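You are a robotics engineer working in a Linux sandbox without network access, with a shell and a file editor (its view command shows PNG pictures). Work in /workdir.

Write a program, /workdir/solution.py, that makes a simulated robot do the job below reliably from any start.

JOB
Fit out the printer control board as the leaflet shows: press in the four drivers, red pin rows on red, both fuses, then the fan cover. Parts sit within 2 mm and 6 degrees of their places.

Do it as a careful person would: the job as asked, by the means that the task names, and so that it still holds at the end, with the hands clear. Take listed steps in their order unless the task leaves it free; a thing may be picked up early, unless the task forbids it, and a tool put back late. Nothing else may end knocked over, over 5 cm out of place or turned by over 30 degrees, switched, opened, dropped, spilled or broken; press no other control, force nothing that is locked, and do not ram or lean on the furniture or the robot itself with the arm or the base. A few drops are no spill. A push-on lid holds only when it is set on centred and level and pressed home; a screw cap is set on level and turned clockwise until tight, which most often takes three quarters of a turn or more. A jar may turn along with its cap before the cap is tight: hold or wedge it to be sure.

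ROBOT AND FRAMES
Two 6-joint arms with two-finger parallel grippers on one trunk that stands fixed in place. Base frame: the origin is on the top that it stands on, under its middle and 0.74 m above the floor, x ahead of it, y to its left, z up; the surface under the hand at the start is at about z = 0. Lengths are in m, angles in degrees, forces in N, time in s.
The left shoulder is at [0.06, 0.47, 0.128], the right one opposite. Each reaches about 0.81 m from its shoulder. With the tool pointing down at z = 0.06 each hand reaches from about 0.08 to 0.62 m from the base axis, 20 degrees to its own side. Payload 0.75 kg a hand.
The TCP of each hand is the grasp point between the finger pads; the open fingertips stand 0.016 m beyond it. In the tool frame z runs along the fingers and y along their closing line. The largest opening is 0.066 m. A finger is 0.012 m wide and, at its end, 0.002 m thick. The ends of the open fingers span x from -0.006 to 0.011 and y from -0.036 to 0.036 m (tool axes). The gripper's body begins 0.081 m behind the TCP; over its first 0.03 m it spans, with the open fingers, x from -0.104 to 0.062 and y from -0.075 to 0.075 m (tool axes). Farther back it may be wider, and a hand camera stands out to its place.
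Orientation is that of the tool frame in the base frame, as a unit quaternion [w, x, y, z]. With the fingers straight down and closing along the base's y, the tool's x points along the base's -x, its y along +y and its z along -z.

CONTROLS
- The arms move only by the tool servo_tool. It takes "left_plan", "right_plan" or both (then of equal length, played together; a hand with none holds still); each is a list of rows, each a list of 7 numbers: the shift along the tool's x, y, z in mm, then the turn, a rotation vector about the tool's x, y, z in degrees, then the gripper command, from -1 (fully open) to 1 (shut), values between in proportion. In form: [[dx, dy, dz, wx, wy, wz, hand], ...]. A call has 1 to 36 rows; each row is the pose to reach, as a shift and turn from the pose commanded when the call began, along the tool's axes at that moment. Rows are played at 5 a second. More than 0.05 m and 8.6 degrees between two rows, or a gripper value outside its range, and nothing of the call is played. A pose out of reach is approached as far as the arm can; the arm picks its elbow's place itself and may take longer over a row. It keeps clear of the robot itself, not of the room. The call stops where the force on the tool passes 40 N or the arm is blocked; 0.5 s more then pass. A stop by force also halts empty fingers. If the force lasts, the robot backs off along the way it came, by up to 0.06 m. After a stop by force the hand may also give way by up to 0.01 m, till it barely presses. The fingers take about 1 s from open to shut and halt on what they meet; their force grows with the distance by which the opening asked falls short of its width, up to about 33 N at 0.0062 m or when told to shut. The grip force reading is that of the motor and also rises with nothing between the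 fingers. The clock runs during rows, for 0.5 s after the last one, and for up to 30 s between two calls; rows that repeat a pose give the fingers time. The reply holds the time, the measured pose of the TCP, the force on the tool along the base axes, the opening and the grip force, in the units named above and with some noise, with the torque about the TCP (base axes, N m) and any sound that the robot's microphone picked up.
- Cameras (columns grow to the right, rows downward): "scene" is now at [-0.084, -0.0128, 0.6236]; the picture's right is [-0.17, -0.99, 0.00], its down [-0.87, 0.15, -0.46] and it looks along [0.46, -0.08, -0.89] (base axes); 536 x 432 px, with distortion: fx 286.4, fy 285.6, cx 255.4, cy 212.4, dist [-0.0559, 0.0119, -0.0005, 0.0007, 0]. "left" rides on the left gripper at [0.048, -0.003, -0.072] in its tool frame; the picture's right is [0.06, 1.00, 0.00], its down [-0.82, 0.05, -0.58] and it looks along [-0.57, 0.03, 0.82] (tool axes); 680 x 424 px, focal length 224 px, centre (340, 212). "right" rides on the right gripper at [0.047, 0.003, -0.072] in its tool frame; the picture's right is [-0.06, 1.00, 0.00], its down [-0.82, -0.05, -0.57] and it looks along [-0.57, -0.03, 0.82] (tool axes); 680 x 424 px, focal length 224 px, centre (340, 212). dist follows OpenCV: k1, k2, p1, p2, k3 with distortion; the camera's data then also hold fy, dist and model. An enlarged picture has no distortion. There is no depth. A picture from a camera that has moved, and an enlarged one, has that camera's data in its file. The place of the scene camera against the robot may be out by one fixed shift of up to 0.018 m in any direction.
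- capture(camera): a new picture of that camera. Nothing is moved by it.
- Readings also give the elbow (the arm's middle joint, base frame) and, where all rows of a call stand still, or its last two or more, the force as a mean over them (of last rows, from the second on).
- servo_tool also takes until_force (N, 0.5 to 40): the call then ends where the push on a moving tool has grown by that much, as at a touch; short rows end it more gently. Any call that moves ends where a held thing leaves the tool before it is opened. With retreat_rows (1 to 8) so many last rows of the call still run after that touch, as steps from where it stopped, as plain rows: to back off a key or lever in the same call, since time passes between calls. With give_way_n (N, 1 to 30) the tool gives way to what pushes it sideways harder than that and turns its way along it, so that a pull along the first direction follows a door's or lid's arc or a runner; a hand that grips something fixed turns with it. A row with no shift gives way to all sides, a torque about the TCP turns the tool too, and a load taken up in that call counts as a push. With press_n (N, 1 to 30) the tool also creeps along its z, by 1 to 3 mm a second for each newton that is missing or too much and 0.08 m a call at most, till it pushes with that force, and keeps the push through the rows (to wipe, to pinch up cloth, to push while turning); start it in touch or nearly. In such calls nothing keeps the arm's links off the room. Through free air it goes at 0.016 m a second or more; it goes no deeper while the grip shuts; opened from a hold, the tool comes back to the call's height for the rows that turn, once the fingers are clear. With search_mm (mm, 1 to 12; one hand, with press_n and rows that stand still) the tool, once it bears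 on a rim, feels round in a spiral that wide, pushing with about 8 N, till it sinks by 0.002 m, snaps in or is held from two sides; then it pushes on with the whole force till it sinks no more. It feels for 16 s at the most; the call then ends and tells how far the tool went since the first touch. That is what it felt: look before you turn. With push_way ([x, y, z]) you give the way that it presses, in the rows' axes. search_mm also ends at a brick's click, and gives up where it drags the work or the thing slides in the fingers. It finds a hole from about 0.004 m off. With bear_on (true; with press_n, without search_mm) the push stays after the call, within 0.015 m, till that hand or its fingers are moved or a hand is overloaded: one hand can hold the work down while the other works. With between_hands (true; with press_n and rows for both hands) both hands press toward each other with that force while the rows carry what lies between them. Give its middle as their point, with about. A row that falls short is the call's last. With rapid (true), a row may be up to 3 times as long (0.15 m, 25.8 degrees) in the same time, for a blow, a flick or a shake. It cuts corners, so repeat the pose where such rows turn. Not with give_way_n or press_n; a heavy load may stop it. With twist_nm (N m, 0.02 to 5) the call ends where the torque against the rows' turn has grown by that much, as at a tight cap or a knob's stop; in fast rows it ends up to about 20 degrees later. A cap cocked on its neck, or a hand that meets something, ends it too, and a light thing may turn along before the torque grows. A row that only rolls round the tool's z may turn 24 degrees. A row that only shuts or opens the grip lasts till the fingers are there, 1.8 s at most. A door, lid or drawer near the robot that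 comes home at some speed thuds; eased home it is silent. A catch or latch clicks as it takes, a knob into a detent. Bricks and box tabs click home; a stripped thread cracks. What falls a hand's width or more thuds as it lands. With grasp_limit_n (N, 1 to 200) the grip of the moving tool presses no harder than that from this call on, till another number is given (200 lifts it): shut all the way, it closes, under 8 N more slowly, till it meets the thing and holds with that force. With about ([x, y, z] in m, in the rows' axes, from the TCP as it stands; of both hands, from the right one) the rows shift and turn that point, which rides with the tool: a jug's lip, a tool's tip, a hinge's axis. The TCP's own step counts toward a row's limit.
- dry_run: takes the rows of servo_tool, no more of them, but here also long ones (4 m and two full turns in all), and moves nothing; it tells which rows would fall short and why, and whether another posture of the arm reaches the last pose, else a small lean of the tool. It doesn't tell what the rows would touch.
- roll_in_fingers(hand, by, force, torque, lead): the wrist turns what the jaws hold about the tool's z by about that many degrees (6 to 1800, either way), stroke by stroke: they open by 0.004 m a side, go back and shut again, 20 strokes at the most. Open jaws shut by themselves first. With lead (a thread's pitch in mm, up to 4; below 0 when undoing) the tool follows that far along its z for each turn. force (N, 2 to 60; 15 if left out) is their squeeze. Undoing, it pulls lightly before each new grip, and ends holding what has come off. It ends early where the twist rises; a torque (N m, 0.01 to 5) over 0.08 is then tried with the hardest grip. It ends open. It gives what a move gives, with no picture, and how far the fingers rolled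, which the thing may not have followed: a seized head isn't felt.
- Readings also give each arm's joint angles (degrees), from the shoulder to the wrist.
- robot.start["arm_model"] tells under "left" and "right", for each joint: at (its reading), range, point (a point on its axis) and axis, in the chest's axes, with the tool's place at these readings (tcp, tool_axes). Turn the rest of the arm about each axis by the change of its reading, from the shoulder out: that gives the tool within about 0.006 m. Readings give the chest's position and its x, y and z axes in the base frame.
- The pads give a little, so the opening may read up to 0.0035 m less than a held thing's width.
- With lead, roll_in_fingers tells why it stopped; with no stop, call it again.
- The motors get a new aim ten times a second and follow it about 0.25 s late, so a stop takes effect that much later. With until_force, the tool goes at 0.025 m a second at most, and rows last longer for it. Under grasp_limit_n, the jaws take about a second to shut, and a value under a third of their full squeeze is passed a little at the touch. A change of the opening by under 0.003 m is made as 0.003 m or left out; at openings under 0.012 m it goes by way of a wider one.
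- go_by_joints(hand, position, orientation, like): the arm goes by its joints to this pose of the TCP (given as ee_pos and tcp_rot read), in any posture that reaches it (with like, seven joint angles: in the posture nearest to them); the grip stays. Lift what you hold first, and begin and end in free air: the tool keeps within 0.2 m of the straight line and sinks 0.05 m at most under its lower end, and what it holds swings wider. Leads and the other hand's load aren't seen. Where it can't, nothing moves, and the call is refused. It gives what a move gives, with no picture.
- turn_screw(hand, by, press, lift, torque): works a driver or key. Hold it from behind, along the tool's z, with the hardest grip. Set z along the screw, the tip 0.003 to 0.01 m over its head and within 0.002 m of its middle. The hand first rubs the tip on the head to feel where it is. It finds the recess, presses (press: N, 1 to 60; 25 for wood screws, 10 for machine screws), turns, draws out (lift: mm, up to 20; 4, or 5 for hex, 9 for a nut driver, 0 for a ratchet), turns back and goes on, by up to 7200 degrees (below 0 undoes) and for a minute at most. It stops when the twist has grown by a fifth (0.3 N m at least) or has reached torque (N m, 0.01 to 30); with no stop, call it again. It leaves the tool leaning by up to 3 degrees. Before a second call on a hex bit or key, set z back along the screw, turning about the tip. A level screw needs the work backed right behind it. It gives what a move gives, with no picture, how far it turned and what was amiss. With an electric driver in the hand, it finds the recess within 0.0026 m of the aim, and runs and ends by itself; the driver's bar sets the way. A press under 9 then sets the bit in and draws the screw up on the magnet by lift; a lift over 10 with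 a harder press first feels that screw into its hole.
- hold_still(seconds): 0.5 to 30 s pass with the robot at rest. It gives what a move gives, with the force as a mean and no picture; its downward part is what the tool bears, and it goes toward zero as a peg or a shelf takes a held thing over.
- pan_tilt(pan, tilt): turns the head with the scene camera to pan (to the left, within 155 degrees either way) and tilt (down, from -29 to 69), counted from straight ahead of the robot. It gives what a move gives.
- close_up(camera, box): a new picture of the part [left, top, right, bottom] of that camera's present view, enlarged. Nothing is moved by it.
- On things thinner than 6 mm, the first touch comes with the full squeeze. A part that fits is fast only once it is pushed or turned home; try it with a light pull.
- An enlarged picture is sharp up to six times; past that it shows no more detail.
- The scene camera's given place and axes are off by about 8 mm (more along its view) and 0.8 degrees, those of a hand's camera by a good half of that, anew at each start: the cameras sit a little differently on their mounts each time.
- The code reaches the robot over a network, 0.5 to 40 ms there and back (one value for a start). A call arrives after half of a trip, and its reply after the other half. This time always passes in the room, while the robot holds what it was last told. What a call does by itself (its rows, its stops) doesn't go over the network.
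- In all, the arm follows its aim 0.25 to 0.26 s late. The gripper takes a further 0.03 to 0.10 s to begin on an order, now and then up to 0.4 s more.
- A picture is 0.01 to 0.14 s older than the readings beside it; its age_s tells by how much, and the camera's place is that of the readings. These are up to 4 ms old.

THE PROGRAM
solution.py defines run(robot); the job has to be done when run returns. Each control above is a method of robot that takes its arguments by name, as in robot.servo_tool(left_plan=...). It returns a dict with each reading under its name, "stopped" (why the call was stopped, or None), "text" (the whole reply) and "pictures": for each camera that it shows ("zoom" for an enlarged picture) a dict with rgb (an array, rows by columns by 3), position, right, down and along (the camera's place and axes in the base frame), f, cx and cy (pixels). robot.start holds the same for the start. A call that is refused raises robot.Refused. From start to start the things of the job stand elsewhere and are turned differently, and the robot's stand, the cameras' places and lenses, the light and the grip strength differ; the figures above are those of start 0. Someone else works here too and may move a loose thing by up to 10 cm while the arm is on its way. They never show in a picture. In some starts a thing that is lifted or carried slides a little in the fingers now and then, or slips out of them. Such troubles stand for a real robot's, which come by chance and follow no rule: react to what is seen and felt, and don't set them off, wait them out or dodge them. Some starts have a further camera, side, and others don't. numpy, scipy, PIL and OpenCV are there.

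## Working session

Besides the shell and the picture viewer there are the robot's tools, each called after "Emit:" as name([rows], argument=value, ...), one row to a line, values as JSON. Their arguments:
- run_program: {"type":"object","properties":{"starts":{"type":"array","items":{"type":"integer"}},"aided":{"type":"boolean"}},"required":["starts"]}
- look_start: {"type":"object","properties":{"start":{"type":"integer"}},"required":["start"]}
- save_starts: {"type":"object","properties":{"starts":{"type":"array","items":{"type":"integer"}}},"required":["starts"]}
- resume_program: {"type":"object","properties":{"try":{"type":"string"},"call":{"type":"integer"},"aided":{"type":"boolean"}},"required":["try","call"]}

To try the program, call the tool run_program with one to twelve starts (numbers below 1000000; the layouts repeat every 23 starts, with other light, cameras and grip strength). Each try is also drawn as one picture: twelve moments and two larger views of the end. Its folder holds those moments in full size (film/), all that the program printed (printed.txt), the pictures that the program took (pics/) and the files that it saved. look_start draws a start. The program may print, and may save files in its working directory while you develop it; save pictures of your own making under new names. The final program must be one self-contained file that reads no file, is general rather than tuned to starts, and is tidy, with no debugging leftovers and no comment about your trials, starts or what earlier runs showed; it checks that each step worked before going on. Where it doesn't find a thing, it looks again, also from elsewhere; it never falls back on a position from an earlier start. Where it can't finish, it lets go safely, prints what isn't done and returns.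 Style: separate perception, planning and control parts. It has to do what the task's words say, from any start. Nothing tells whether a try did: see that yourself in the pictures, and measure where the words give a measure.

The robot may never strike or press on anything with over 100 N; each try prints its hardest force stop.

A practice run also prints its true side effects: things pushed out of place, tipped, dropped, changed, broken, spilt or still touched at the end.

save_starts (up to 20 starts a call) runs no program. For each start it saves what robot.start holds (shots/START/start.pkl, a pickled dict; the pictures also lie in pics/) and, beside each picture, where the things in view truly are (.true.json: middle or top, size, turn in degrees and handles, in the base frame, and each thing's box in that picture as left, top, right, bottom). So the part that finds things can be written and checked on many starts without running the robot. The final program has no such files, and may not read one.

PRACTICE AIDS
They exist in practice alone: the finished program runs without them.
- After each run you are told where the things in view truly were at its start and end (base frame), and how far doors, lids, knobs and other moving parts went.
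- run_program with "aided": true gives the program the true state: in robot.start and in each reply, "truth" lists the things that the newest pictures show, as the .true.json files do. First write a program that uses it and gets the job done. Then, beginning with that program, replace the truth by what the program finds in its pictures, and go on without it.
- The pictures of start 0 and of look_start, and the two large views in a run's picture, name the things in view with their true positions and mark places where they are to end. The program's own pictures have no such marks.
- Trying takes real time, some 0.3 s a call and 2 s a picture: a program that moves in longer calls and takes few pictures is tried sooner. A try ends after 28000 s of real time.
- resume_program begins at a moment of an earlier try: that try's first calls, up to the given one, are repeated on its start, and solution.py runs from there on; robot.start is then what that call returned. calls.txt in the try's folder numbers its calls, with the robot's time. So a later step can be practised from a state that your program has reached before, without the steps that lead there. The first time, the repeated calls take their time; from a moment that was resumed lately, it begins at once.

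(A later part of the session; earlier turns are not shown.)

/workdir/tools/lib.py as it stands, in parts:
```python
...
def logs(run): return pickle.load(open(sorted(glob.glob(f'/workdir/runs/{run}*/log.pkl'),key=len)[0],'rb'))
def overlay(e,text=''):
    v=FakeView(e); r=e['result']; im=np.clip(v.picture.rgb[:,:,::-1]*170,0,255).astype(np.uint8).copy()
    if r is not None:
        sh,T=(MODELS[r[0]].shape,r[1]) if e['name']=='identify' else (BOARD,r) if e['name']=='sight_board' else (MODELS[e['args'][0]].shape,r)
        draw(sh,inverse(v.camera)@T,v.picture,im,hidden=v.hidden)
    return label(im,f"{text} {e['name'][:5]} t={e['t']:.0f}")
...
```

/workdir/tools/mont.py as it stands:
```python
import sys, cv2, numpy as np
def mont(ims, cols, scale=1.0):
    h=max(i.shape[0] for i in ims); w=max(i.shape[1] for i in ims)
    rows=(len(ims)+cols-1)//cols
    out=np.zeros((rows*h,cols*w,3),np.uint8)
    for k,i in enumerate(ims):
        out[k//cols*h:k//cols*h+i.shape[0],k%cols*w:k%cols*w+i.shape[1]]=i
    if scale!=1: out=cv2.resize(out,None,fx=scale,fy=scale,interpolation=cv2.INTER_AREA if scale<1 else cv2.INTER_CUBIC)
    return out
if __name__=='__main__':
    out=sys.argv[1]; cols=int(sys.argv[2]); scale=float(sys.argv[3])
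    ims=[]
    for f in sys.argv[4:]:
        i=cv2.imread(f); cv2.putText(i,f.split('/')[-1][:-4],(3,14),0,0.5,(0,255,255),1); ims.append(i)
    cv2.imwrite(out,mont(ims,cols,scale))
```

```bash
cd /workdir; cat src/e_scene.py
```

```text
# ======================================================================================
# Perception: the parts and what else stands on the table
# ======================================================================================

EVERY_WAY = [turn(Z, 137.5 * i) @ [math.sqrt(1 - z * z), 0, z] for i, z in enumerate(np.linspace(-0.98, 0.98, 60))]


DEBUG = []  #D
@dataclass(eq=False)
class Thing:
    model: Model
    place: np.ndarray
    snapped: bool = False     # whether it was heard to go home

    @property
    def middle(self):
        return apply(self.place, self.model.shape.middle)

    @property
    def corners(self):
        return apply(self.place, self.model.shape.corners)

    @property
    def would_tip(self):
        """Whether it leans so far that a push from above would knock it over."""
        return self.model.slender and angle_between(self.place[:3, 2], Z) > 12


def stands_in(thing, seat):
    """Whether a thing stands in a seat, the right way round, though maybe not yet home; a slender one may be askew."""
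    model, place = thing.model, inverse(seat) @ thing.place
    heading = abs(place[1, 1]) if model.symmetric else place[1, 1]
    play, lean = (2.3 * MM, 33) if model.slender else (2 * MM, 14)
    beside = np.linalg.norm((place[:3, 3] - place[2, 3] * place[:3, 2])[:2])
    return (beside < play and place[2, 3] < model.lead_in and heading > math.cos(math.radians(14))
            and angle_between(place[:3, 2], Z) < lean)


def patches(view, mask, joined):
    """For each patch of a mask: its spot on the table, its area (mm^2), its pixels and a window around it."""
    labels, _ = ndimage.label(cv2.dilate(mask.astype(np.uint8), np.ones((joined, joined))))
    for index, window in enumerate(ndimage.find_objects(labels), 1):
        window = tuple(slice(max(part.start - 10, 0), part.stop + 10) for part in window)
        own = (labels[window] == index) & mask[window]
        spot = view.on_plane((np.argwhere(own).mean(0) + [window[0].start, window[1].start])[::-1], 7 * MM)
        if -0.05 < spot[0] < 0.58 and abs(spot[1]) < 0.56:
            pixel = apply(inverse(view.camera), spot)[2] / view.picture.f / MM
            yield spot * [1, 1, 0], own.sum() * pixel ** 2, own, window


def candidate_spots(view, explained):
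    """Patches that the explained blocks do not account for: (spot, whether it may be the cover, table around it)."""
    red, blue, green, purple, table = map(view.picture.likeness, ("red", "blue", "green", "purple", "table"))
    open_view = ~view.outline(np.vstack([explained, view.fingers]), 3)
    spots = []
    for spot, area, own, window in patches(view, (red + blue + green + purple > 0.5) & open_view, 7):
        if area > 14 and (area < 900 or red[window][own].mean() > 0.6):
            spots.append((spot, area >= 900, table[window][~own].mean()))
    for spot, area, own, window in patches(view, (table < 0.5) & open_view, 3):
        if 60 < area < 900 and all(np.linalg.norm(spot - other[0]) > 12 * MM for other in spots):
            spots.append((spot, False, table[window][~own].mean()))
    return sorted(spots, key=lambda entry: not entry[1])


def settled(model, place, camera):
    """The pose made exact by the knowledge that a part lies on the table, or at least not in it."""
    middle, rotation, rest = apply(place, model.shape.middle), place[:3, :3], model.nearest_rest(place)
    ray = middle - camera[:3, 3]
    low = apply(place, model.shape.corners)[:, 2].min()
    if angle_between(rest[2], place[2, :3]) < 6 and low < 0.8 * MM - 0.006 * ray[2]:
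        rotation = rest
    elif low > 0:
        return place
    height = -((model.shape.corners - model.shape.middle) @ rotation[2]).min()
    middle = middle + ray * np.clip((height - middle[2]) / ray[2], -0.04, 0.02)
    return pose(rotation, [*middle[:2], height] - rotation @ model.shape.middle)


def match_part(view, picture, model, places, leeway, prior=belief(20, 15), thorough=False):
    """Fits a part near the best of some poses; if thorough, also tilted from the best fits.

    Returns the area (mm^2) that matches its colours, the support of its edges and its pose in the base frame.
    """
    cell, reaches = (2 * MM, (8, 6, 4, 3, 2, 1.5, 1, 0.6)) if model.large else (0.8 * MM, (2.5, 2, 1.5, 1, 1, 0.6, 0.4))
    unseen = view.accounted(picture)
    ranked = scan(model.shape, [inverse(view.camera) @ place for place in places], picture, cell, leeway, unseen)
    starts = [view.camera @ place for score, place in ranked[:5 + len(places) // 12] if score > 0.6 * ranked[0][0] > 0]

    def match(start):
        place = view.fit(model.shape, start, [picture], reaches, prior).place
        area = max([score for score, _ in scan(model.shape, [place], picture, cell / 2, cell / 4, unseen)], default=0.0)
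        support, count = edge_support(model.shape, place, picture, view.hidden)
        return max(area, 10) * support ** 3 * count ** 0.5, area, support, view.camera @ place

    matches = [(0.0, 0.0, 0.0, None)] + [match(start) for start in starts + places[:len(places) < 10]]
    for _, _, _, place in sorted(matches[1:], key=lambda entry: -entry[0])[:3 * thorough]:
        middle = apply(place, model.shape.middle)
        matches += [match(pose(turn(axis, 16), middle) @ shifted(place, -middle)) for axis in (X, -X, Y, -Y)]
    return max(matches, key=lambda entry: entry[0])[1:]


def identify(view, spot, models, any_pose=False):
    """The part, of one of these models, that lies near a spot; or None."""
    large = models[0].large
    picture = view.enlarge(spot + Z * models[0].shape.radius / 3, 140 * MM if large else 28 * MM)
    pixel = (np.linalg.norm(view.camera[:3, 3] - spot) / picture.f / MM) ** 2
    found = []
    for model in models:
        if picture.likeness(model.colour)[~view.accounted(picture)].sum() * pixel < 30:
            continue
        rests = model.rests
        if any_pose:
            rests = rests + [align(up, Z) for up in EVERY_WAY if up[0] > -0.1 or not model.symmetric]
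        places = [model.resting(rest, yaw, spot) for rest in rests for yaw in range(0, 360, 10 if large else 15)]
        area, support, place = match_part(view, picture, model, places, 70 * MM if large else 16 * MM,
                                          thorough=any_pose)
        if DEBUG: DEBUG.append(f'{model.name[:2]}{model.name.split()[1][0]} {area:.0f} {support:.2f}')  #D
        if area > (1200 if large else 50) and support > 0.5:
            if -16 * MM < apply(place, model.shape.corners)[:, 2].min() < (60 if any_pose else 6) * MM:
                found.append((area * support, Thing(model, settled(model, place, view.camera))))
    return max(found, key=lambda entry: entry[0])[1] if found else None


def track(view, model, guess, leeway):
    """The pose of a part that is expected near a guess; or None."""
    middle = apply(guess, model.shape.middle)
    picture = view.enlarge(apply(guess, model.shape.corners), leeway)
    places = [pose(turn(Z, angle), middle) @ shifted(guess, -middle) for angle in (0, -10, 10, -20, 20)]
    _, support, place = match_part(view, picture, model, places, leeway)
    return place if support > 0.52 else None


def sight_in_seat(view, model, seat):
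    """The pose of a part that is expected in a seat; or None."""
    picture = view.enlarge(apply(seat, model.shape.corners), 6 * MM)
    turns = ([turn(Y, lean) for lean in range(-24, 25, 6)] if model.slender
             else [turn(Z, yaw) for yaw in (0, -10, 10)])
    places = [seat @ pose(rotation) @ pose(None, Z * 2 * MM) for rotation in turns]
    _, support, place = match_part(view, picture, model, places, (2 if model.slender else 4) * MM, belief(2, 6))
    return place if support > 0.52 else None


def close_fit(view, picture, model, guess):
    """The pose of a part that lies between the open fingers, near a guess; or None.

    A large part shows its distance by its own size; a small one is taken to lie at the height of the guess.
    """
    shape, lying = model.shape, belief((1.0, 1.0, 0.7), (0.7, 0.7, 3.0), view.camera[:3, :3].T)
    steps, local = np.linspace(-4, 4, 33) * MM, inverse(view.camera) @ guess
    shifts = np.array(list(itertools.product(steps, steps, [0])))
    best = edge_supports(shape, local, picture, view.hidden, shifts)[0].argmax()
    aligned = view.camera @ shifted(local, shifts[best])
    fine, wide = (0.8, 0.5, 0.4), (4, 3, 2, 1.5, 1, 0.6, 0.4)
    places = [view.fit(shape, start, [picture], reaches, lying).place
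              for start, reaches in ((guess, fine), (guess, wide), (aligned, fine))]
    if model.large:
        places.append(view.fit(shape, guess, [picture], (8, 6) + wide, belief(5, 2.5)).place)
    supports = [edge_support(shape, place, picture, view.hidden)[0] for place in places]
    place = view.camera @ places[np.argmax(supports)]
    keep(view, shape, places[np.argmax(supports)], picture, 'take', guess)  #D
    note('take', max(supports), np.array(supports), (apply(place, shape.middle) - apply(guess, shape.middle)) * 1000, np.degrees(rotvec(place @ inverse(guess))))  #D
    return place if max(supports) > 0.45 else None


class Imprint:
    """The edges that a part showed as it was taken, laid on its shape. They tell how it has slid in the fingers."""

    def __init__(self, view, picture, thing):
        shape = self.shape = thing.model.shape
        self.random = np.random.default_rng(0)
        place, ways = inverse(view.camera) @ thing.place, picture.edges()
        clear = (np.linalg.norm(ways, axis=2) > 0.6) & view.outline(thing.corners, 3, picture)
        pixels = self.random.permutation(np.argwhere(clear & ~view.outline(view.fingers, 3, picture)))[:1500, ::-1]
        depths = np.min([shape.cast(place, picture.rays(pixels + step))[0]
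                         for step in ((0, 0), (3, 0), (-3, 0), (0, 3), (0, -3))], axis=0)
        pixels, depths = pixels[np.isfinite(depths)], depths[np.isfinite(depths)]
        self.points = apply(inverse(place), picture.rays(pixels) * depths[:, None])
        self.ways = ways[pixels[:, 1], pixels[:, 0]]

    def locate(self, view, held):
        """The part's pose in the tool frame, last known as held, and the share of the edges that are found there."""
        picture = view.enlarge(apply(view.tool @ held, self.shape.corners), 7 * MM)
        lens, points = inverse(view.eye.mount), apply(held, self.points) - TIP
        shown = np.flatnonzero(~view.hidden(apply(lens, points + TIP)))[:600]
        if len(shown) < 40:
            return held, 0.0
        points, ways = points[shown], self.ways[shown]
        usual = np.array([0.4 * MM, 0.3 * MM, 0.4 * MM, 0.004, 0.015, 0.01])
        sliding = usual * [10, 1, 10, 1, 7, 1]

        def agreement(motions, field):
            moved = points @ Rotation.from_rotvec(-motions[:, 3:]).as_matrix() + motions[:, None, :3] + TIP
            return np.sum(sample(field, picture.project(apply(lens, moved))) * ways, 2).sum(1) / np.sum(ways ** 2)

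        def worth(motions, field):
            still, slid = (0.5 * np.sum((motions / spread) ** 2, 1) for spread in (usual, sliding))
            return 100 * agreement(motions, field) - np.minimum(still, 5 + slid)

        coarse, fine = picture.edges(4.0), picture.edges()
        wide = self.random.normal(0, sliding, (6000, 6)) * [1, 0, 1, 0, 1, 0]
        results = []
        for start in [np.zeros(6), *wide[np.argsort(-worth(wide, coarse))[:4]]]:
            motions = start + self.random.normal(0, usual, (300, 6))
            for _ in range(8):
                best = motions[np.argsort(-worth(motions, fine))[:30]]
                motions = self.random.multivariate_normal(best[:10].mean(0), 1.5 * np.cov(best.T), 300)
            results.append(best.mean(0))
        motion = results[worth(np.array(results), fine).argmax()]
        return pose(rot(motion[3:]), TIP + motion[:3]) @ shifted(held, -TIP), float(agreement(motion[None], fine)[0])


class Relief:
    """How high things stand over the table, on a millimetre grid."""

    ORIGIN = np.array([-0.25, -0.75])
    SIZE = (1000, 1400)
    LEVELS = np.array([0, 3, 6, 9, 12, 16, 20, 26, 33, 41, 50, 60]) * MM
    SLOPE = 1.45      # what is taller than the top level is taken to rise like a leaflet on its stand,
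    BACK = 0.46       # and beyond this x to go on rising to the back of the bench

    def __init__(self, heights):
        self.heights = heights
        self.fine = cv2.dilate(heights, cv2.getStructuringElement(cv2.MORPH_ELLIPSE, (5, 5)))
        self.coarse = cv2.dilate(heights, cv2.getStructuringElement(cv2.MORPH_ELLIPSE, (23, 23)))

    @classmethod
    def carve(cls, views, known):
        """Heights of all that is neither table nor known blocks: space is free where a view sees through it."""
        free = np.zeros((len(cls.LEVELS),) + cls.SIZE, bool)
        for view in views:
            picture, world = view.picture, inverse(view.camera)
            through = (picture.likeness("table") > 0.5) & (picture.likeness("dark") < 0.9) | view.outline(known, 2)
            through &= ~view.outline(view.fingers, 2)
            picture.forget()
            through = cv2.morphologyEx(through.astype(np.uint8), cv2.MORPH_OPEN, np.ones((3, 3)))
            lens = np.array([[picture.f, 0, picture.centre[0]], [0, picture.f, picture.centre[1]], [0, 0, 1]])
            for seen, level in zip(free, cls.LEVELS):
                plane = np.column_stack([world[:3, 1] * MM, world[:3, 0] * MM, apply(world, [*cls.ORIGIN, level])])
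                depth = np.add.outer(plane[2, 1] * np.arange(cls.SIZE[0]),
                                     plane[2, 0] * np.arange(cls.SIZE[1]) + plane[2, 2])
                seen |= (depth > 0.03) & (cv2.warpPerspective(through, lens @ plane, cls.SIZE[::-1],
                                                              flags=cv2.WARP_INVERSE_MAP | cv2.INTER_NEAREST) > 0)
        free[-1] = True
        covered = cv2.morphologyEx((~free[0]).astype(np.uint8), cv2.MORPH_OPEN, np.ones((4, 4)))
        heights = cls.LEVELS[free.argmax(0)] * covered
        tall, run = heights == cls.LEVELS[-1], cv2.distanceTransform(covered, cv2.DIST_L2, 3)
        back = slice(int((cls.BACK - cls.ORIGIN[0]) / MM), None)
        tall[back] = np.maximum.accumulate(ndimage.binary_opening(tall[back], np.ones((9, 9))))
        run[back] = np.maximum(run[back], np.cumsum(tall[back], axis=0))
        return np.where(tall, np.clip(cls.SLOPE * run * MM, cls.LEVELS[-1], 0.28), heights).astype(np.float32)

    @classmethod
    def raised(cls, heights, blocks):
        """A relief of these heights with blocks (corners in the base frame) added."""
        layer = np.zeros_like(heights)
        for corners in sorted(np.reshape(blocks, (-1, 8, 3)), key=lambda corners: corners[:, 2].max()):
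            fill_outline(layer, (corners[:, :2] - cls.ORIGIN)[:, ::-1] / MM, float(corners[:, 2].max()))
        return cls(np.maximum(heights, layer))

    @classmethod
    def under(cls, points, layer):
        cells = np.clip(np.round((points[..., :2] - cls.ORIGIN) / MM).astype(int), 0, np.array(cls.SIZE) - 1)
        return layer[cells[..., 0], cells[..., 1]]


class Scene:
    """The board, the parts that are loose or seated, and the heights of everything else."""

    def __init__(self, board, pillars):
        self.board, self.pillars = board, pillars
        self.loose, self.seated = [], []
        self.doubtful = []
        self.clutter = np.zeros(Relief.SIZE, np.float32)

    def blocks(self, without=(), added=()):
        things = [thing.corners for thing in (*self.loose, *self.seated, *added) if thing not in without]
        return np.vstack([apply(self.board, BOARD.corners), self.pillars] + things)

    def relief(self, without=(), added=()):
        return Relief.raised(self.clutter, self.blocks(without, added))

    def bench_edge(self, side):
        """How far to one side the bench was seen to reach; a wall may stand beyond."""
        spots = np.stack(np.meshgrid(np.arange(0.25, 0.45, 0.01), side * np.arange(0.45, 0.64, 0.005)), axis=-1)
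        bare = (Relief.under(spots, self.clutter) == 0).mean(1) > 0.4
        return 0.45 + 0.005 * int(np.cumprod(bare).sum())

    def of(self, model):
        return [thing for thing in self.loose if thing.model is model]

    def over_board(self, point, margin):
        return bool(np.all(np.abs(apply(inverse(self.board), point)[:2]) < BOARD.corners[:, :2].max(0) + margin))

    def screened(self, view):
        """A view that knows of the board and of what is seated on it."""
        for shape, place in [(BOARD, self.board)] + [(thing.model.shape, thing.place) for thing in self.seated]:
            view = view.past(shape, place)
        return view

    def doubts(self, large):
        """The doubtful spots of the table that no known part accounts for, the most promising first."""
        groups = []
        for spot, _, table in (entry for entry in self.doubtful if entry[1] == large):
            near = [group for group in groups if np.linalg.norm(group[0] - spot) < (50 if large else 14) * MM]
            if near:
                near[0][1] += table
            elif all(np.linalg.norm(thing.corners - spot, axis=1).min() > 10 * MM for thing in self.loose):
                groups.append([spot, table])
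        return [spot for spot, _ in sorted(groups, key=lambda group: -group[1])
                if spot[0] < Relief.BACK or Relief.under(spot, self.clutter) <= Relief.LEVELS[-1] + MM]

    def board_spots(self, large):
        """Spots that cover the board, at the heights where a fallen part comes to rest."""
        grid = [(0, 0, 22)] if large else itertools.product((-45, -15, 15, 45), (-75, -45, -15, 15, 45, 75), [12])
        return list(apply(self.board, np.array(list(grid)) * MM))

    def open_steps(self):
        """The steps that are not yet done: label, model and seat."""
        steps = [(label, model, self.board @ seat) for label, model, seat in STEPS]
        return [step for step in steps if not any(stands_in(thing, step[2]) for thing in self.seated)]

    def in_own_seat(self, thing):
        return any(model is thing.model and stands_in(thing, seat) for _, model, seat in self.open_steps())

    def distrust(self, point):
        """Counts the seated parts near a point as loose again, so that they are checked and pressed anew."""
        for thing in [thing for thing in self.seated if np.linalg.norm(thing.middle - point) < 32 * MM]:
            self.seated.remove(thing)
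            self.loose.append(thing)

    def missing(self):
        models = [model for _, model, _ in STEPS]
        for thing in self.loose + self.seated:
            models.remove(thing.model)
        return list(dict.fromkeys(models))

    def examine(self, view, spot, large, any_pose=False):
        """Takes in the missing part that lies near a spot, if one does."""
        models = [model for model in self.missing() if model.large == large]
        thing = identify(self.screened(view), spot, models, any_pose) if models else None
        if thing is None or any(np.linalg.norm(thing.middle - other.middle) < 8 * MM
                                for other in self.loose + self.seated if other.model.large == large):
            return False
        self.loose.append(thing)
        return True

    def examine_seats(self, view, large):
        """Takes in the missing parts of a size that stand in their seats, or nearly so."""
        for _, model, seat in self.open_steps():
            taken = any(gap(thing.place, seat)[0] < 10 * MM for thing in self.of(model))
            if model.large == large and model in self.missing() and not taken:
                place = sight_in_seat(self.screened(view), model, seat)
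                if place is not None and gap(place, seat)[0] < 8 * MM:
                    self.loose.append(Thing(model, place))

    def take_in(self, view):
        """Identifies the things that a view shows well and that lie free; the rest is noted as doubtful."""
        for spot, large, table in candidate_spots(view, self.blocks()):
            if any(np.linalg.norm(thing.corners - spot, axis=1).min() < 8 * MM for thing in self.loose):
                continue
            around = spot + (70 * MM if large else 12 * MM) * np.array([X, Y, -X, -Y, 0 * Z])
            near = np.linalg.norm((spot - view.camera[:3, 3])[:2]) < 0.25
            if not (near and table > 0.3 and view.pixels(around)[1].all() and self.examine(view, spot, large)):
                self.doubtful.append((spot, large, table))
```

```bash
cd /workdir; cat src/i_job.py
```

```text
# ======================================================================================
# Control: the job
# ======================================================================================

ACTIONS, TROUBLES = 40, 6      # how many actions a step may take, and how many may go wrong, before it is given up


class Job:
    def __init__(self, robot):
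        self.robot = robot  #D
        self.faults = (Interrupted, robot.Refused, ValueError, cv2.error)      # the last two: a fit that breaks down
        self.arms = [Arm(robot, side) for side in ("right", "left")]
        self.eyes = {arm: Eye(robot, arm) for arm in self.arms}
        self.calibration = Calibration(list(self.eyes.values()))
        self.scene = None
        self.working = None       # the arm that is over the table
        self.carrying = None      # the move whose thing is in the fingers
        self.upset = True         # whether the table has to be looked over anew
        self.searches = 0         # how often a part that was needed has not been found
        self.last_site = 0 * Z    # where a part was last worked on

    # ---- getting about -----------------------------------------------------------------

    def park(self, arm):
        self.travel(arm, pointing_down([0.27, arm.outward * 0.42, 0.2]), switch=False)

    def travel(self, arm, goal, carried=None, switch=True):
        """Takes a hand through free air to a pose, once the other arm is out of the way."""
        if switch and self.working is not arm:
            if self.working:
                self.park(self.working)
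            self.working, arm.aim = arm, None      # a stop of either arm resets what both are commanded
        way = plan_way(arm, self.scene.relief(), goal, carried) if self.scene else [arm.joints_for(goal)]
        if way is None:
            raise Interrupted("no free way")
        arm.follow(way)
        if gap(arm.tool, goal)[0] > 11 * MM:
            note('TRAVEL OFF', gap(arm.tool, goal), goal[:3, 3])  #D
            arm.synchronise()
            arm.follow(way[-1:])

    def view_from(self, arm, tool):
        """A view from a tool pose, or None if the arm cannot get there."""
        if arm.reach(tool)[1] < 0.07 or crowding(arm, tool) > 0:
            return None
        around = np.array([shifted(tool, step * 15 * MM) for step in (0 * Z, X, -X, Y, -Y)])
        if self.scene and np.min(clearances(self.scene.relief(), around, arm.WIDEST)) < 20 * MM:
            return None
        try:
            self.travel(arm, tool)
        except Interrupted as trouble:
            print(f"Leaving out a view: {trouble}")
            return None
        return self.eyes[arm].look()

    # ---- finding things ----------------------------------------------------------------

    def calibrate(self):
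        """Finds the board and, from several views of it and of the fingers, each arm's true posture."""
        for arm in self.arms:
            self.park(arm)
        for arm, eye in self.eyes.items():
            side, calibration = arm.outward, self.calibration
            for x, y, yaw in ((0.29, 0.03, 90), (0.29, 0.14, 90), (0.3, 0.08, 0), (0.2, 0.08, 30), (0.38, 0.08, 150)):
                view = self.view_from(arm, pointing_down([x, side * y, 0.2], -side * yaw))
                fit = view and (search_board(view) if calibration.board is None
                                else sight_board(view, calibration.board, 45 * MM))
                if fit:
                    calibration.add(eye, view.q, BOARD, fit)
                    break
            else:
                raise Interrupted("the board was not found")
            sightings = 0
            for x, y, yaw in ((0.16, 0.2, 60), (0.2, 0.28, 60), (0.24, 0.2, 90), (0.2, 0.14, 120), (0.34, 0.2, 45)):
                view = self.view_from(arm, pointing_down([x, side * y, 0.12], -side * yaw, -20))
                shape, fit = sight_fingers(view) if view else (None, None)
                if fit and fit.quality > 0.5:
                    calibration.add(eye, None, shape, fit)
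                    sightings += 1 if fit.quality > 0.7 else 0.5
                if sightings >= 1.5:
                    break
            for yaw, tilt in ((90, 35), (135, 0), (180, -35), (180, 20), (45, 10), (0, 30), (-45, -30), (-90, -40)):
                view = self.view_from(arm, eye.aimed_at(calibration.board[:3, 3], 0.22, -side * yaw, tilt))
                fit = view and sight_board(view, calibration.board, 25 * MM)
                if fit:
                    calibration.add(eye, view.q, BOARD, fit)
        self.scene = Scene(self.calibration.board, robot_blocks([arm.kinematics.shoulder for arm in self.arms]))

    def survey(self):
        """Looks over the table for the loose parts and for whatever else stands there."""
        scene, views = self.scene, []
        scene.loose, scene.doubtful = [], []
        for arm in sorted(self.arms, key=lambda arm: arm is not self.working):
            rows = (-0.02, 0.12, 0.26) if arm.outward > 0 else (-0.14, -0.27, -0.4)
            outlooks = ([(0.29, y, -arm.outward * 90, -10) for y in rows]
                        + [(0.4, rows[1], 0, -10), (0.3, rows[1], 0, -25), (0.17, rows[0], 0, -25)])
            for x, y, yaw, tilt in outlooks:
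                view = self.view_from(arm, pointing_down([x, y, 0.19], yaw, tilt))
                if view:
                    scene.take_in(view)
                    view.picture.forget()
                    views.append(view)
        scene.clutter = Relief.carve(views, scene.blocks())
        for arm in self.arms:
            arm.elbow_room = max(scene.bench_edge(arm.outward) - abs(arm.kinematics.shoulder[1]) - 0.025, 0.075)
        if scene.missing():
            for large in (True, False):
                self.search(large)
            scene.clutter = Relief.carve(views, scene.blocks())

    def views_of(self, spot, distance, count):
        """Views of a spot from different sides, by the nearer arm first; each survey begins on another side."""
        sides = np.roll([(90, -15), (0, -20), (180, -20), (-90, -30), (45, 20)], -self.searches, axis=0)
        arms = sorted(self.arms, key=lambda arm: np.linalg.norm(arm.kinematics.shoulder - spot))
        views = (self.view_from(arm, self.eyes[arm].aimed_at(spot, distance + farther, -arm.outward * yaw, tilt))
                 for farther in (0, 0.07) for arm in arms for yaw, tilt in sides)
        return itertools.islice(filter(None, views), count)

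    def search(self, large):
        """Looks closely at the board and at all that the survey left in doubt, till no part of a size is missing."""
        scene = self.scene
        sites = [[spot] for spot in scene.doubts(large)]
        sites.insert(0 if scene.over_board(self.last_site, 30 * MM) else 2, scene.board_spots(large))
        for spots in sites:
            middle = np.mean(spots, axis=0)
            views = self.views_of(middle, 0.24 if large else 0.15 if len(spots) == 1 else 0.18, 2)
            while any(model.large == large for model in scene.missing()) and (view := next(views, None)):
                note('doubt', middle * 1000)  #D
                if middle[2] > 0:
                    scene.examine_seats(view, large)
                nearest = sorted(spots, key=lambda spot: np.linalg.norm(spot - self.last_site))
                if any([scene.examine(view, spot, large, any_pose=True) for spot in nearest]):
                    break

    def find_again(self, view, thing, seat=None):
        """Updates the pose of a loose thing, which may stand in a seat, from a view."""
        self.last_site, view, model = thing.middle, self.scene.screened(view), thing.model
        place = track(view, model, thing.place, 14 * MM) if seat is None else sight_in_seat(view, model, seat)
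        if place is None:
            raise Interrupted(f"the {model.name} is not where it was")
        thing.place = settled(model, place, view.camera)

    def true_seat(self, view, seat):
        """A seat as a view of the board shows it, which evens out what the calibration left over."""
        board = self.scene.board
        for thing in self.scene.seated:
            view = view.past(thing.model.shape, thing.place)
        pictures = [view.enlarge(apply(board, BOARD.corners)), view.enlarge(seat[:3, 3], 25 * MM)]
        fit = view.fit(BOARD, board, pictures, (3, 2, 1.5, 1, 0.6, 0.5), belief(1.0, 0.4))
        support, _ = edge_support(BOARD, fit.place, pictures[0], view.hidden)
        seen = view.camera @ fit.place @ inverse(board) @ seat
        note('board', round(support, 2), fit.count, (seen[:3, 3] - seat[:3, 3]) * 1000, np.degrees(rotvec(seen @ inverse(seat))))  #D
        keep(view, BOARD, fit.place, pictures[1], 'seat')  #D
        return seen if support > 0.45 and fit.count > 60 else seat

    # ---- handling ----------------------------------------------------------------------

    def approach(self, move):
        """From above the grasp, finds the thing anew. Returns whether it lay about where it was thought to."""
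        arm, thing, before, was_in = move.arm, move.thing, move.thing.place, self.scene.in_own_seat(move.thing)
        self.travel(arm, shifted(thing.place @ move.grasp(), Z * RISE))
        self.find_again(self.eyes[arm].look(), thing)
        distance, angle = gap(before, thing.place)
        note('again', distance * 1000, angle)  #D
        return distance < 10 * MM and angle < 8 and self.scene.in_own_seat(thing) == was_in

    def reach_round(self, move):
        """Lowers the open fingers round the thing and sees how it lies there. Returns whether it can be pinched."""
        arm, thing, grasp = move.arm, move.thing, move.grasp()
        goal = thing.place @ grasp
        corner = min(finger_points(0, (16,)), key=lambda point: goal[2, :3] @ point) * [1, 0, 1]
        arm.hover(goal, corner, 6 * MM)
        arm.line_up(goal, corner, 0.6 * MM, 1.5, 4)
        level = apply(goal, corner)[2]
        flat = np.ptp(thing.corners[:, 2]) < 11 * MM and level < thing.corners[:, 2].min() + 1.5 * MM
        arm.feel_down(corner, level - 3 * MM * flat, 2 * MM, 1.3)
        view = self.scene.screened(self.eyes[arm].look())
        picture = view.enlarge(thing.corners, 7 * MM)
        place = close_fit(view, picture, thing.model, thing.place)
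        if place is not None:
            thing.place = place
        elif move.seating and not thing.model.large:
            note('PICK UNSEEN')  #D
            return False
        move.imprint = Imprint(view, picture, thing)
        planned, reached = (move.grasps.covered(tool[:3, 3], tool[:3, :3])
                            for tool in (grasp, inverse(thing.place) @ arm.tool))
        note('cover', planned, reached, (apply(arm.tool, corner) - apply(goal, corner)) * 1000, arm.reply['t'])  #D
        if reached < (0.6 if move.seating else 0.35) * planned: note('PICK STALLED', planned, reached)  #D
        return reached >= (0.6 if move.seating else 0.35) * planned

    def pick(self, move):
        """Takes the thing and lifts it. Returns whether the fingers got it by the faces that they were meant to."""
        arm, thing, axis, before = move.arm, move.thing, move.grasps.grip.axis, move.thing.place
        arm.grip(move.grasps.opening)
        in_reach = self.reach_round(move)
        if not in_reach and 2.5 * MM < gap(before, thing.place)[0] < 12 * MM:      # the fingers have shoved it aside
            note('PICK FOLLOW')  #D
            in_reach = self.reach_round(move)
        if in_reach:
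            arm.grip(0)
        if not (in_reach and -5 * MM < arm.opening - move.grasps.width < 1.7 * MM):
            if arm.command > 0.9: note('PICK WIDTH', arm.opening)  #D
            self.back_off(arm, move.grasps.opening)
            return False
        held = inverse(arm.tool) @ thing.place
        middle = apply(held, move.grasps.face.mean(0))
        move.held = pose(align(held[:3, axis] * np.sign(held[1, axis]), Y), middle * [1, 0, 1]) @ shifted(held, -middle)
        self.scene.loose.remove(thing)
        self.carrying, move.taken, thing.snapped = move, move.held, False
        arm.line(shifted(arm.tool, Z * RISE))
        return True

    @staticmethod
    def back_off(arm, opening):
        """Opens the fingers so far and lifts them clear."""
        arm.grip(opening)
        arm.line(shifted(arm.tool, Z * RISE), 5 * MM)
        arm.grip(arm.WIDEST)

    def check_hold(self, move):
        """Makes sure that the thing is in the fingers and sees whether it has slid. Returns the view."""
        arm, model = move.arm, move.thing.model
        if not move.holding:
            raise Interrupted(f"the {model.name} is not in the fingers")
        view = self.eyes[arm].look()
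        now, agreement = move.imprint.locate(self.scene.screened(view), move.held)
        note('held', arm.opening, agreement, (apply(now, model.shape.middle) - apply(move.held, model.shape.middle)) * 1000, np.degrees(rotvec(now @ inverse(move.held))))  #D
        if agreement > 0.45:
            move.held = now
        elif move.seating:
            raise Interrupted(f"the {model.name} is not seen in the fingers")
        return view.past(model.shape, view.tool @ move.held)

    def bring(self, move, place):
        """Carries the held thing to above a pose."""
        self.last_site = place[:3, 3]
        self.travel(move.arm, shifted(place @ inverse(move.held), Z * RISE),
                    apply(move.held, move.thing.model.shape.corners))

    def let_go(self, move):
        move.thing.place = move.arm.tool @ move.held
        self.scene.loose.append(move.thing)
        self.carrying = None
        self.back_off(move.arm, move.grasps.opening)

    def set_down(self, move, place):
        """Lowers the held thing, from above a pose, till it rests, and lets go."""
        arm, point = move.arm, apply(move.held, move.thing.model.shape.middle)
        goal = place @ inverse(move.held)
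        arm.hover(goal, point, 7 * MM)
        arm.feel_down(point, apply(goal, point)[2] + 3 * MM, patience=2.5)
        arm.feel_down(point, apply(goal, point)[2] - 4 * MM)
        note('down', (apply(arm.tool, point) - apply(goal, point)) * 1000)  #D
        self.let_go(move)
        thing = move.thing
        if thing.corners[:, 2].min() < 3 * MM:
            thing.place = thing.model.resting(thing.model.nearest_rest(thing.place), 0, thing.middle * [1, 1, 0])

    def aim_at_seat(self, move, offset):
        """Lines the held thing up just over its seat. Returns the seat as seen, or None if the arm does not get there.

        The offset runs along the camera's view, where it is least sure, and across it.
        """
        arm, model = move.arm, move.thing.model
        for tolerance in (0.8 * MM, 0.3 * MM):
            seat = self.true_seat(self.check_hold(move), move.end)
            if min(clearances(self.scene.relief(), seat @ inverse(move.held), move.grasps.opening)) < -3 * MM:
                raise Interrupted(f"the {model.name} has slid too far in the fingers")
            entry = seat @ pose(None, Z * (model.lead_in - 1 * MM)) @ inverse(move.held)
            entry = shifted(entry, offset[0] * np.cross(entry[:3, 1], Z) + offset[1] * entry[:3, 1])
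            if arm.height(move.foot) > seat[2, 3] + 8 * MM:
                arm.hover(entry, move.foot, 4.5 * MM, 5 * MM)
            miss = arm.line_up(entry, move.foot, tolerance)
        note('miss', offset * 1000, miss * 1000)  #D
        return seat if miss < 1.2 * MM else None

    def feel_in(self, move, seat):
        """Lowers the held thing into its seat, as far as it goes with a light push. Returns whether it is in."""
        arm, model, snaps = move.arm, move.thing.model, move.arm.snaps
        arm.feel_down(move.foot, seat[2, 3] - model.lead_in + model.catch - 1 * MM, 1.5 * MM, 1.2)
        rep = lambda: apply(inverse(seat) @ arm.tool, move.foot) * 1000 + Z * model.lead_in * 1000  #D
        steps = [rep()]  #D
        start, (forces, enough) = arm.tool, ((2.5, 4.5), 5.2 * MM) if model.slender else ((3, 5, 7), model.catch)
        for force in forces:
            beside, above = move.standing(seat)
            if beside < 3.5 * MM and above > enough:
                arm.lean_plumb(start, move.foot, force, 1 * MM * model.slender)
                steps.append(rep())  #D
        note('insert', np.zeros(3), *steps, arm.reply.get('heard'))  #D
        beside, above = move.standing(seat)
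        if arm.snaps > snaps:
            return True
        if model.slender:
            return above < 5.8 * MM and self.push_home(move, start)
        return beside < 3.5 * MM and above < 4.7 * MM

    def push_home(self, move, start):
        """Pushes a slender thing home while it is held, as it would tip if let go half in. Returns whether it went."""
        arm, snaps = move.arm, move.arm.snaps
        seat = self.true_seat(self.check_hold(move), move.end)
        beside, above = move.standing(seat)
        note('after', (apply(arm.tool, move.foot) - seat[:3, 3]) * 1000 + Z * 6.5, np.degrees(rotvec(inverse(seat) @ arm.tool @ move.held)))  #D
        if beside > 2.8 * MM or not 1 * MM < above < 5.7 * MM or angle_between((arm.tool @ move.held)[:3, 2], Z) > 7:
            return False
        foot = apply(arm.tool, move.foot)
        for force in range(4, 15, 2):
            arm.lean_plumb(start, move.foot, force, np.clip(move.standing(seat)[1], 1.5 * MM, 3 * MM))
            moved = apply(arm.tool, move.foot) - foot
            note('HOME', force, arm.snaps > snaps, moved * 1000, arm.force, arm.reply['t'])  #D
            skidding = np.linalg.norm(moved[:2]) > np.clip(-1.5 * moved[2], 2.5 * MM, 4.5 * MM)
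            if arm.snaps > snaps or skidding or above + moved[2] < -2 * MM:
                break
        return arm.snaps > snaps

    def insert(self, move):
        """Tries the held thing at its seat and just beside it, and lets go once it is in."""
        arm, thing = move.arm, move.thing
        for offset in np.array([(0, 0), (0, 0), (1.2, 0), (-1.2, 0), (0, 1), (0, -1)]) * MM:
            seat, snaps = self.aim_at_seat(move, offset), arm.snaps
            if seat is not None and self.feel_in(move, seat):
                thing.snapped = arm.snaps > snaps
                self.let_go(move)
                thing.place = shifted(move.end, Z * (0 if thing.snapped else 2 * MM))
                return
            snap(self, arm, f'in{arm.reply["t"]:.0f}')  #D
            held_up = arm.height(move.foot) - move.end[2, 3]
            arm.relax()
            arm.line(shifted(arm.tool, Z * 30 * MM), 5 * MM)
            if seat is None:
                arm.synchronise()
            elif held_up > 10 * MM:
                raise Interrupted(f"something is in the way of the {thing.model.name}")
        raise Interrupted(f"the {thing.model.name} does not go in")

    def inspect(self, arm, thing, seat):
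        """Looks at a thing from over its seat. Returns the seat as seen, or None if the thing does not stand in it."""
        view = self.eyes[arm].look()
        self.find_again(view, thing, seat)
        seen = self.true_seat(view.past(thing.model.shape, thing.place), seat)
        P = inverse(seen) @ thing.place  #D
        note('stands', P[:3, 3] * 1000, np.degrees(rotvec(P)))  #D
        thing.place = seat @ inverse(seen) @ thing.place
        return seen if stands_in(thing, seat) else None

    def go_over(self, thing, seat, height, yaw, opening):
        """Takes a hand over a part in its seat and inspects it.

        Returns the arm and the pose with its fingertips at a height over the seat; or no pose if the part is not in.
        """
        arm, goal = plan_press(self.arms, self.scene.relief([thing]), seat, height, yaw, opening)
        arm.misses.append(goal)
        self.travel(arm, shifted(goal, Z * RISE))
        seen = self.inspect(arm, thing, seat)
        arm.misses.pop()
        return arm, None if seen is None else shifted(goal, seen[:3, 3] - seat[:3, 3])

    @staticmethod
    def come_down(arm, goal, opening, beyond=0.0):
        """Lowers the fingertips to a goal, or by so much beyond it, unless they are held up sooner."""
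        arm.grip(opening)
        arm.hover(goal, TIP, 6 * MM)
        arm.line_up(goal, TIP, 0.7 * MM, 2.0, 3)
        arm.feel_down(TIP, apply(goal, TIP)[2] - beyond)

    @staticmethod
    def bear_down(arm, thing, hardest):
        """Pushes ever harder till the thing has snapped home and had a firm push. Returns how low the tips got."""
        q, snaps, lowest = arm.q, arm.snaps, arm.height(TIP)
        steps = [apply(arm.tool, TIP)]  #D
        for force in range(7, hardest + 1, 3):
            had_snapped, overloaded = thing.snapped, False
            try:
                arm.lean(q, TIP, force)
            except Interrupted:
                overloaded = True
            steps.append(apply(arm.tool, TIP))  #D
            thing.snapped, lowest = had_snapped or arm.snaps > snaps, min(lowest, arm.height(TIP))
            if overloaded: note('PRESS STOP', force)  #D
            if overloaded:
                return lowest
            if had_snapped and force > 15 or np.linalg.norm(arm.force) > hardest + 6:
                break
        note('press', steps[0] * 1000, (np.array(steps)[1:, 2] - steps[0][2]) * 1000, force, thing.snapped, arm.opening, (steps[-1] - steps[0]) * 1000)  #D
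        arm.lean(q, TIP, 0, 3)
        return lowest

    def push_in(self, thing, seat):
        """Pushes in a slender thing that stands in its seat, holding it by its flat faces so that it cannot tip."""
        opening = 24 * MM
        arm, goal = self.go_over(thing, seat, 7 * MM, 90, opening)
        if goal is not None:
            self.come_down(arm, goal, opening)
            arm.grip(0)
            if arm.opening > 1.5 * MM:
                self.bear_down(arm, thing, 22)
            self.back_off(arm, opening)

    def press(self, thing, seat):
        """Presses on a thing that stands in its seat. Returns whether it is home."""
        arm, goal = self.go_over(thing, seat, thing.model.shape.corners[:, 2].max() + 2 * MM, 0, 0.0)
        if goal is None or thing.would_tip:
            return False
        self.come_down(arm, goal, 0.0, 5 * MM)
        left = self.bear_down(arm, thing, 28) - apply(goal, TIP)[2] + 2 * MM
        note('left', left * 1000)  #D
        arm.line(shifted(arm.tool, Z * RISE))
        arm.grip(arm.WIDEST)
        return self.inspect(arm, thing, seat) is not None and -3 * MM < left < 2.5 * MM

    def put_back(self):
        """Sets down what is still held, where it came from or else on a free spot, and opens the hands."""
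        move = self.carrying
        if move and move.holding:
            place = move.landing(plan_set_aside(move, self.scene.relief()) if move.turned_back else move.thing.place)
            move.turned_back = True
            self.bring(move, place)
            self.set_down(move, place)
        self.carrying = None
        for arm in self.arms:
            arm.grip(arm.WIDEST)

    def recover(self):
        """Gets back to empty hands and a known table."""
        self.put_back()
        if self.scene is None:
            self.calibrate()
        self.survey()
        self.upset = False
        note('survey', [m.name for m in self.scene.missing()], ' '.join(tell(t) for t in self.scene.loose))  #D

    # ---- the steps ---------------------------------------------------------------------

    def shift(self, move):
        """Carries out a move, unless the thing turns out to lie otherwise than planned for.

        Its grasp counts as a miss until it has proved good, so that another one is tried after a failure.
        """
        note(tell(move.thing), tellm(move))  #D
        misses, grasp = move.arm.misses, move.grasp()
        misses.append(move.thing.place @ grasp)
        if not self.approach(move):
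            misses.pop()
            return
        if not self.pick(move):
            return
        if not move.thing.model.large:
            self.scene.distrust(move.thing.middle)
        self.check_hold(move)
        if move.seating:
            self.bring(move, move.end)
            misses.append(move.end @ grasp)
            self.insert(move)
        else:
            self.bring(move, move.landing(move.end))
            self.check_hold(move)
            self.set_down(move, move.landing(move.end))
            misses.pop()

    def advance(self, model, seat):
        """Takes the next action toward seating a part."""
        scene = self.scene
        if not scene.of(model):
            self.searches += 1
            raise Interrupted(f"the {model.name} was not found")
        for thing in scene.of(model):
            if stands_in(thing, seat):
                if thing.would_tip or model.slender and not thing.snapped:
                    self.push_in(thing, seat)
                if stands_in(thing, seat) and self.press(thing, seat):
                    scene.loose.remove(thing)
                    scene.seated.append(Thing(model, seat, snapped=True))
                    for arm in self.arms:
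                        arm.misses.clear()
                    note('DONE', model.name, self.working.reply['t'])  #D
                return
        move = plan_step(scene, self.arms, model, seat)
        if move is None:
            raise Interrupted(f"the {model.name} cannot be reached")
        self.shift(move)

    def open_steps(self):
        return self.scene.open_steps() if self.scene else STEPS

    def work(self):
        """Works through the steps in their order, till all are done or one has gone wrong too often."""
        fewest, actions, troubles = len(STEPS), 0, 0
        while self.open_steps() and actions < ACTIONS and troubles <= TROUBLES:
            actions += 1
            try:
                if self.upset or actions % 10 == 0:
                    self.recover()
                self.advance(*self.open_steps()[0][1:])
            except self.faults as trouble:
                print(f"Looking again: {trouble}")
                note('TROUBLE', self.working.reply['t'], trouble); self.scene and save_scene(self, f"scene{self.working.reply['t']:04.0f}.pkl")  #D
                self.upset, troubles = True, troubles + 1
            if len(self.open_steps()) < fewest:
                fewest, actions, troubles = len(self.open_steps()), 0, 0

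    def withdraw(self):
        """Leaves both hands empty and clear of the work."""
        for action in (self.put_back, *(functools.partial(self.park, arm) for arm in self.arms)):
            for _ in range(3):
                try:
                    action()
                    break
                except self.faults as trouble:
                    print(f"While withdrawing: {trouble}")


def run(robot):
    job = Job(robot)
    job.work()
    job.withdraw()
    left = [label for label, _, _ in job.open_steps()]
    print("Not done: " + ", ".join(left) if left else "All parts are pressed home.")
```

```bash
cd /workdir; cat tools/zooms.py | head -50; cat tools/lib.py | head -70; ls runs 2>/dev/null | tail -3; ls -d */ ; cat exp/drop3.py
```

```text
import sys,glob,json,os,numpy as np,cv2
sys.path.insert(0,'/workdir/tools')
from mont import mont
def zooms(d):
    T={int(l.split()[0]):float(l.split()[1]) for l in open(d+'/calls.txt') if l[0].isdigit()}
    out=[]
    for f in glob.glob(d+'/pics/*.json'):
        n=int(os.path.basename(f).split('_')[0]); j=json.load(open(f))
        if n: out.append((n,T.get(n,0),f[:-5],j))
    return sorted(out,key=lambda z:z[0])
if __name__=='__main__':
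    d=glob.glob('/workdir/runs/'+sys.argv[1]+'*')[0]; Z=zooms(d)
    if len(sys.argv)==2:
        last=None
        for n,t,f,j in Z:
            if 'zoom' not in f and t>150: print(f"{n}:{t:.0f}{f.split('_')[-1][0]}({j['position'][0]*1000:.0f},{j['position'][1]*1000:.0f},{j['position'][2]*1000:.0f})",end=' ')
    else:
        ims=[]
        for n,t,f,j in Z:
            if str(n) in sys.argv[2:]:
                i=cv2.imread(f+'.png'); cv2.putText(i,f'{n} {t:.0f}s',(3,24),0,0.9,(0,255,255),2); ims.append(i)
        cv2.imwrite('/workdir/m.png',mont(ims,3,0.62))
import os,sys,glob,pickle
sys.path.insert(0,'/workdir/tools')
from mont import mont
for _f in sorted(glob.glob('/workdir/src/[a-y]_*.py')): exec(compile(open(_f).read(),_f,'exec'),globals())
exec(open('/workdir/exp/common.py').read(),globals())
import json
def load(path):
    d=json.load(open(path[:-4]+'.json')); d['rgb']=cv2.imread(path)[:,:,::-1]; return d
MODELS={m.name:m for _,m,_ in STEPS}
class FakeView(View):
    def __init__(s,e):
        s.e=e; s.picture=Picture(dict(rgb=cv2.imdecode(e['jpg'],1),f=e['f'],cx=e['centre'][0]+.5,cy=e['centre'][1]+.5),e['white'])
        s.eye=type('E',(),dict(mount=e['mount'])); s.screens=[(Shape(finger_blocks(e['opening'],0.5),20),np.eye(4))]
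        for shp,T in e['held']: s.screens.append((([m.shape for m in MODELS.values() if m.name==shp or m.shape.blocks.shape==shp]+[BOARD])[0],T))
    camera=property(lambda s:s.e['camera']); tool=property(lambda s:s.e['camera']@inverse(s.e['mount']))
    def enlarge(s,*a): return s.picture
def redo(e):
    un=lambda v: MODELS[v] if isinstance(v,str) else [un(x) for x in v] if isinstance(v,list) else v
    v=FakeView(e); return v,globals()[e['name']](v,*[un(a) for a in e['args']],**e['kw'])
def logs(run): return pickle.load(open(sorted(glob.glob(f'/workdir/runs/{run}*/log.pkl'),key=len)[0],'rb'))
def overlay(e,text=''):
    v=FakeView(e); r=e['result']; im=np.clip(v.picture.rgb[:,:,::-1]*170,0,255).astype(np.uint8).copy()
    if r is not None:
        sh,T=(MODELS[r[0]].shape,r[1]) if e['name']=='identify' else (BOARD,r) if e['name']=='sight_board' else (MODELS[e['args'][0]].shape,r)
        draw(sh,inverse(v.camera)@T,v.picture,im,hidden=v.hidden)
    return label(im,f"{text} {e['name'][:5]} t={e['t']:.0f}")
def load_scene(run):
    run,_,t=run.partition('@')
    d=pickle.load(open(sorted(glob.glob(f'/workdir/runs/{run}/scene*{t}*.pkl'))[-1],'rb'))
    robot=type('R',(),dict(start=d['start'])); arms=[]
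    for side,off,room in d['arms']:
        a=Arm(robot,side); a.offsets=off; a.elbow_room=room; arms.append(a)
    sc=Scene(d['board'],robot_blocks([a.kinematics.shoulder for a in arms])); sc.clutter=d['clutter'].astype(np.float32); sc.loose=[Thing(MODELS[n],p) for n,p in d['loose']]
    sc.seated=[Thing(MODELS[n],p) for n,p in d.get('seated',[])]
    return sc,arms
067_start305
067_start307
067_start311
__pycache__/
data/
dev/
exp/
pics/
runs/
shots/
src/
src_bak10/
src_bak11/
src_bak9/
src_ok059/
src_ok060/
src_ok063/
start0/
tools/
v/
_open=Job.open_steps
Job.open_steps=lambda self: [s for s in _open(self) if 'fuse' in s[0]]
_insert=Job.insert
DROPPED={}
_rng=np.random.default_rng(int(time.time()*1000)%100000)
def _drop(self,move):
    name=move.thing.model.name
    if DROPPED.get(name,0)<3:
        DROPPED[name]=DROPPED.get(name,0)+1
        arm=move.arm
        shift=np.array([_rng.normal(0,0.006),_rng.normal(0,0.014),-_rng.uniform(0,0.025)])
        try: arm.line(shifted(arm.tool,shift))
        except Interrupted: pass
        arm.grip(arm.WIDEST); arm.grip(0)
        note('DROPPED',name,shift*1000)
        self.troubles_back=True
    return _insert(self,move)
Job.insert=_drop
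TROUBLES=10
```

```bash
cd /workdir; cat > dev/ghost.py <<'E'
exec(open('/workdir/tools/lib.py').read())
ims=[]
for run in ('067_start311','067_start307','067_start300','067_start305','067_start303'):
    L=logs(run)
    sel=[]
    for i,e in enumerate(L):
        if e['name']=='track' and e['result'] is None:
            # previous successful identify
            prev=[x for x in L[:i] if x['name']=='identify' and x['result'] is not None and 'fuse' in x['result'][0] and x['result'][0]==e['args'][0]]
            sel.append((prev[-1],e))
    print(run,len(sel))
    idx={'067_start311':[0,4],'067_start307':[0],'067_start300':[0,3],'067_start305':[0,1],'067_start303':[0,3]}[run]
    for k in idx:
        if k<len(sel):
            for e in sel[k]: ims.append(overlay(e,run[-3:]))
cv2.imwrite('/workdir/m.png',mont(ims,6,0.45))
E
python3 dev/ghost.py
```

```text
067_start311 10
067_start307 4
067_start300 8
067_start305 3
067_start303 3
```

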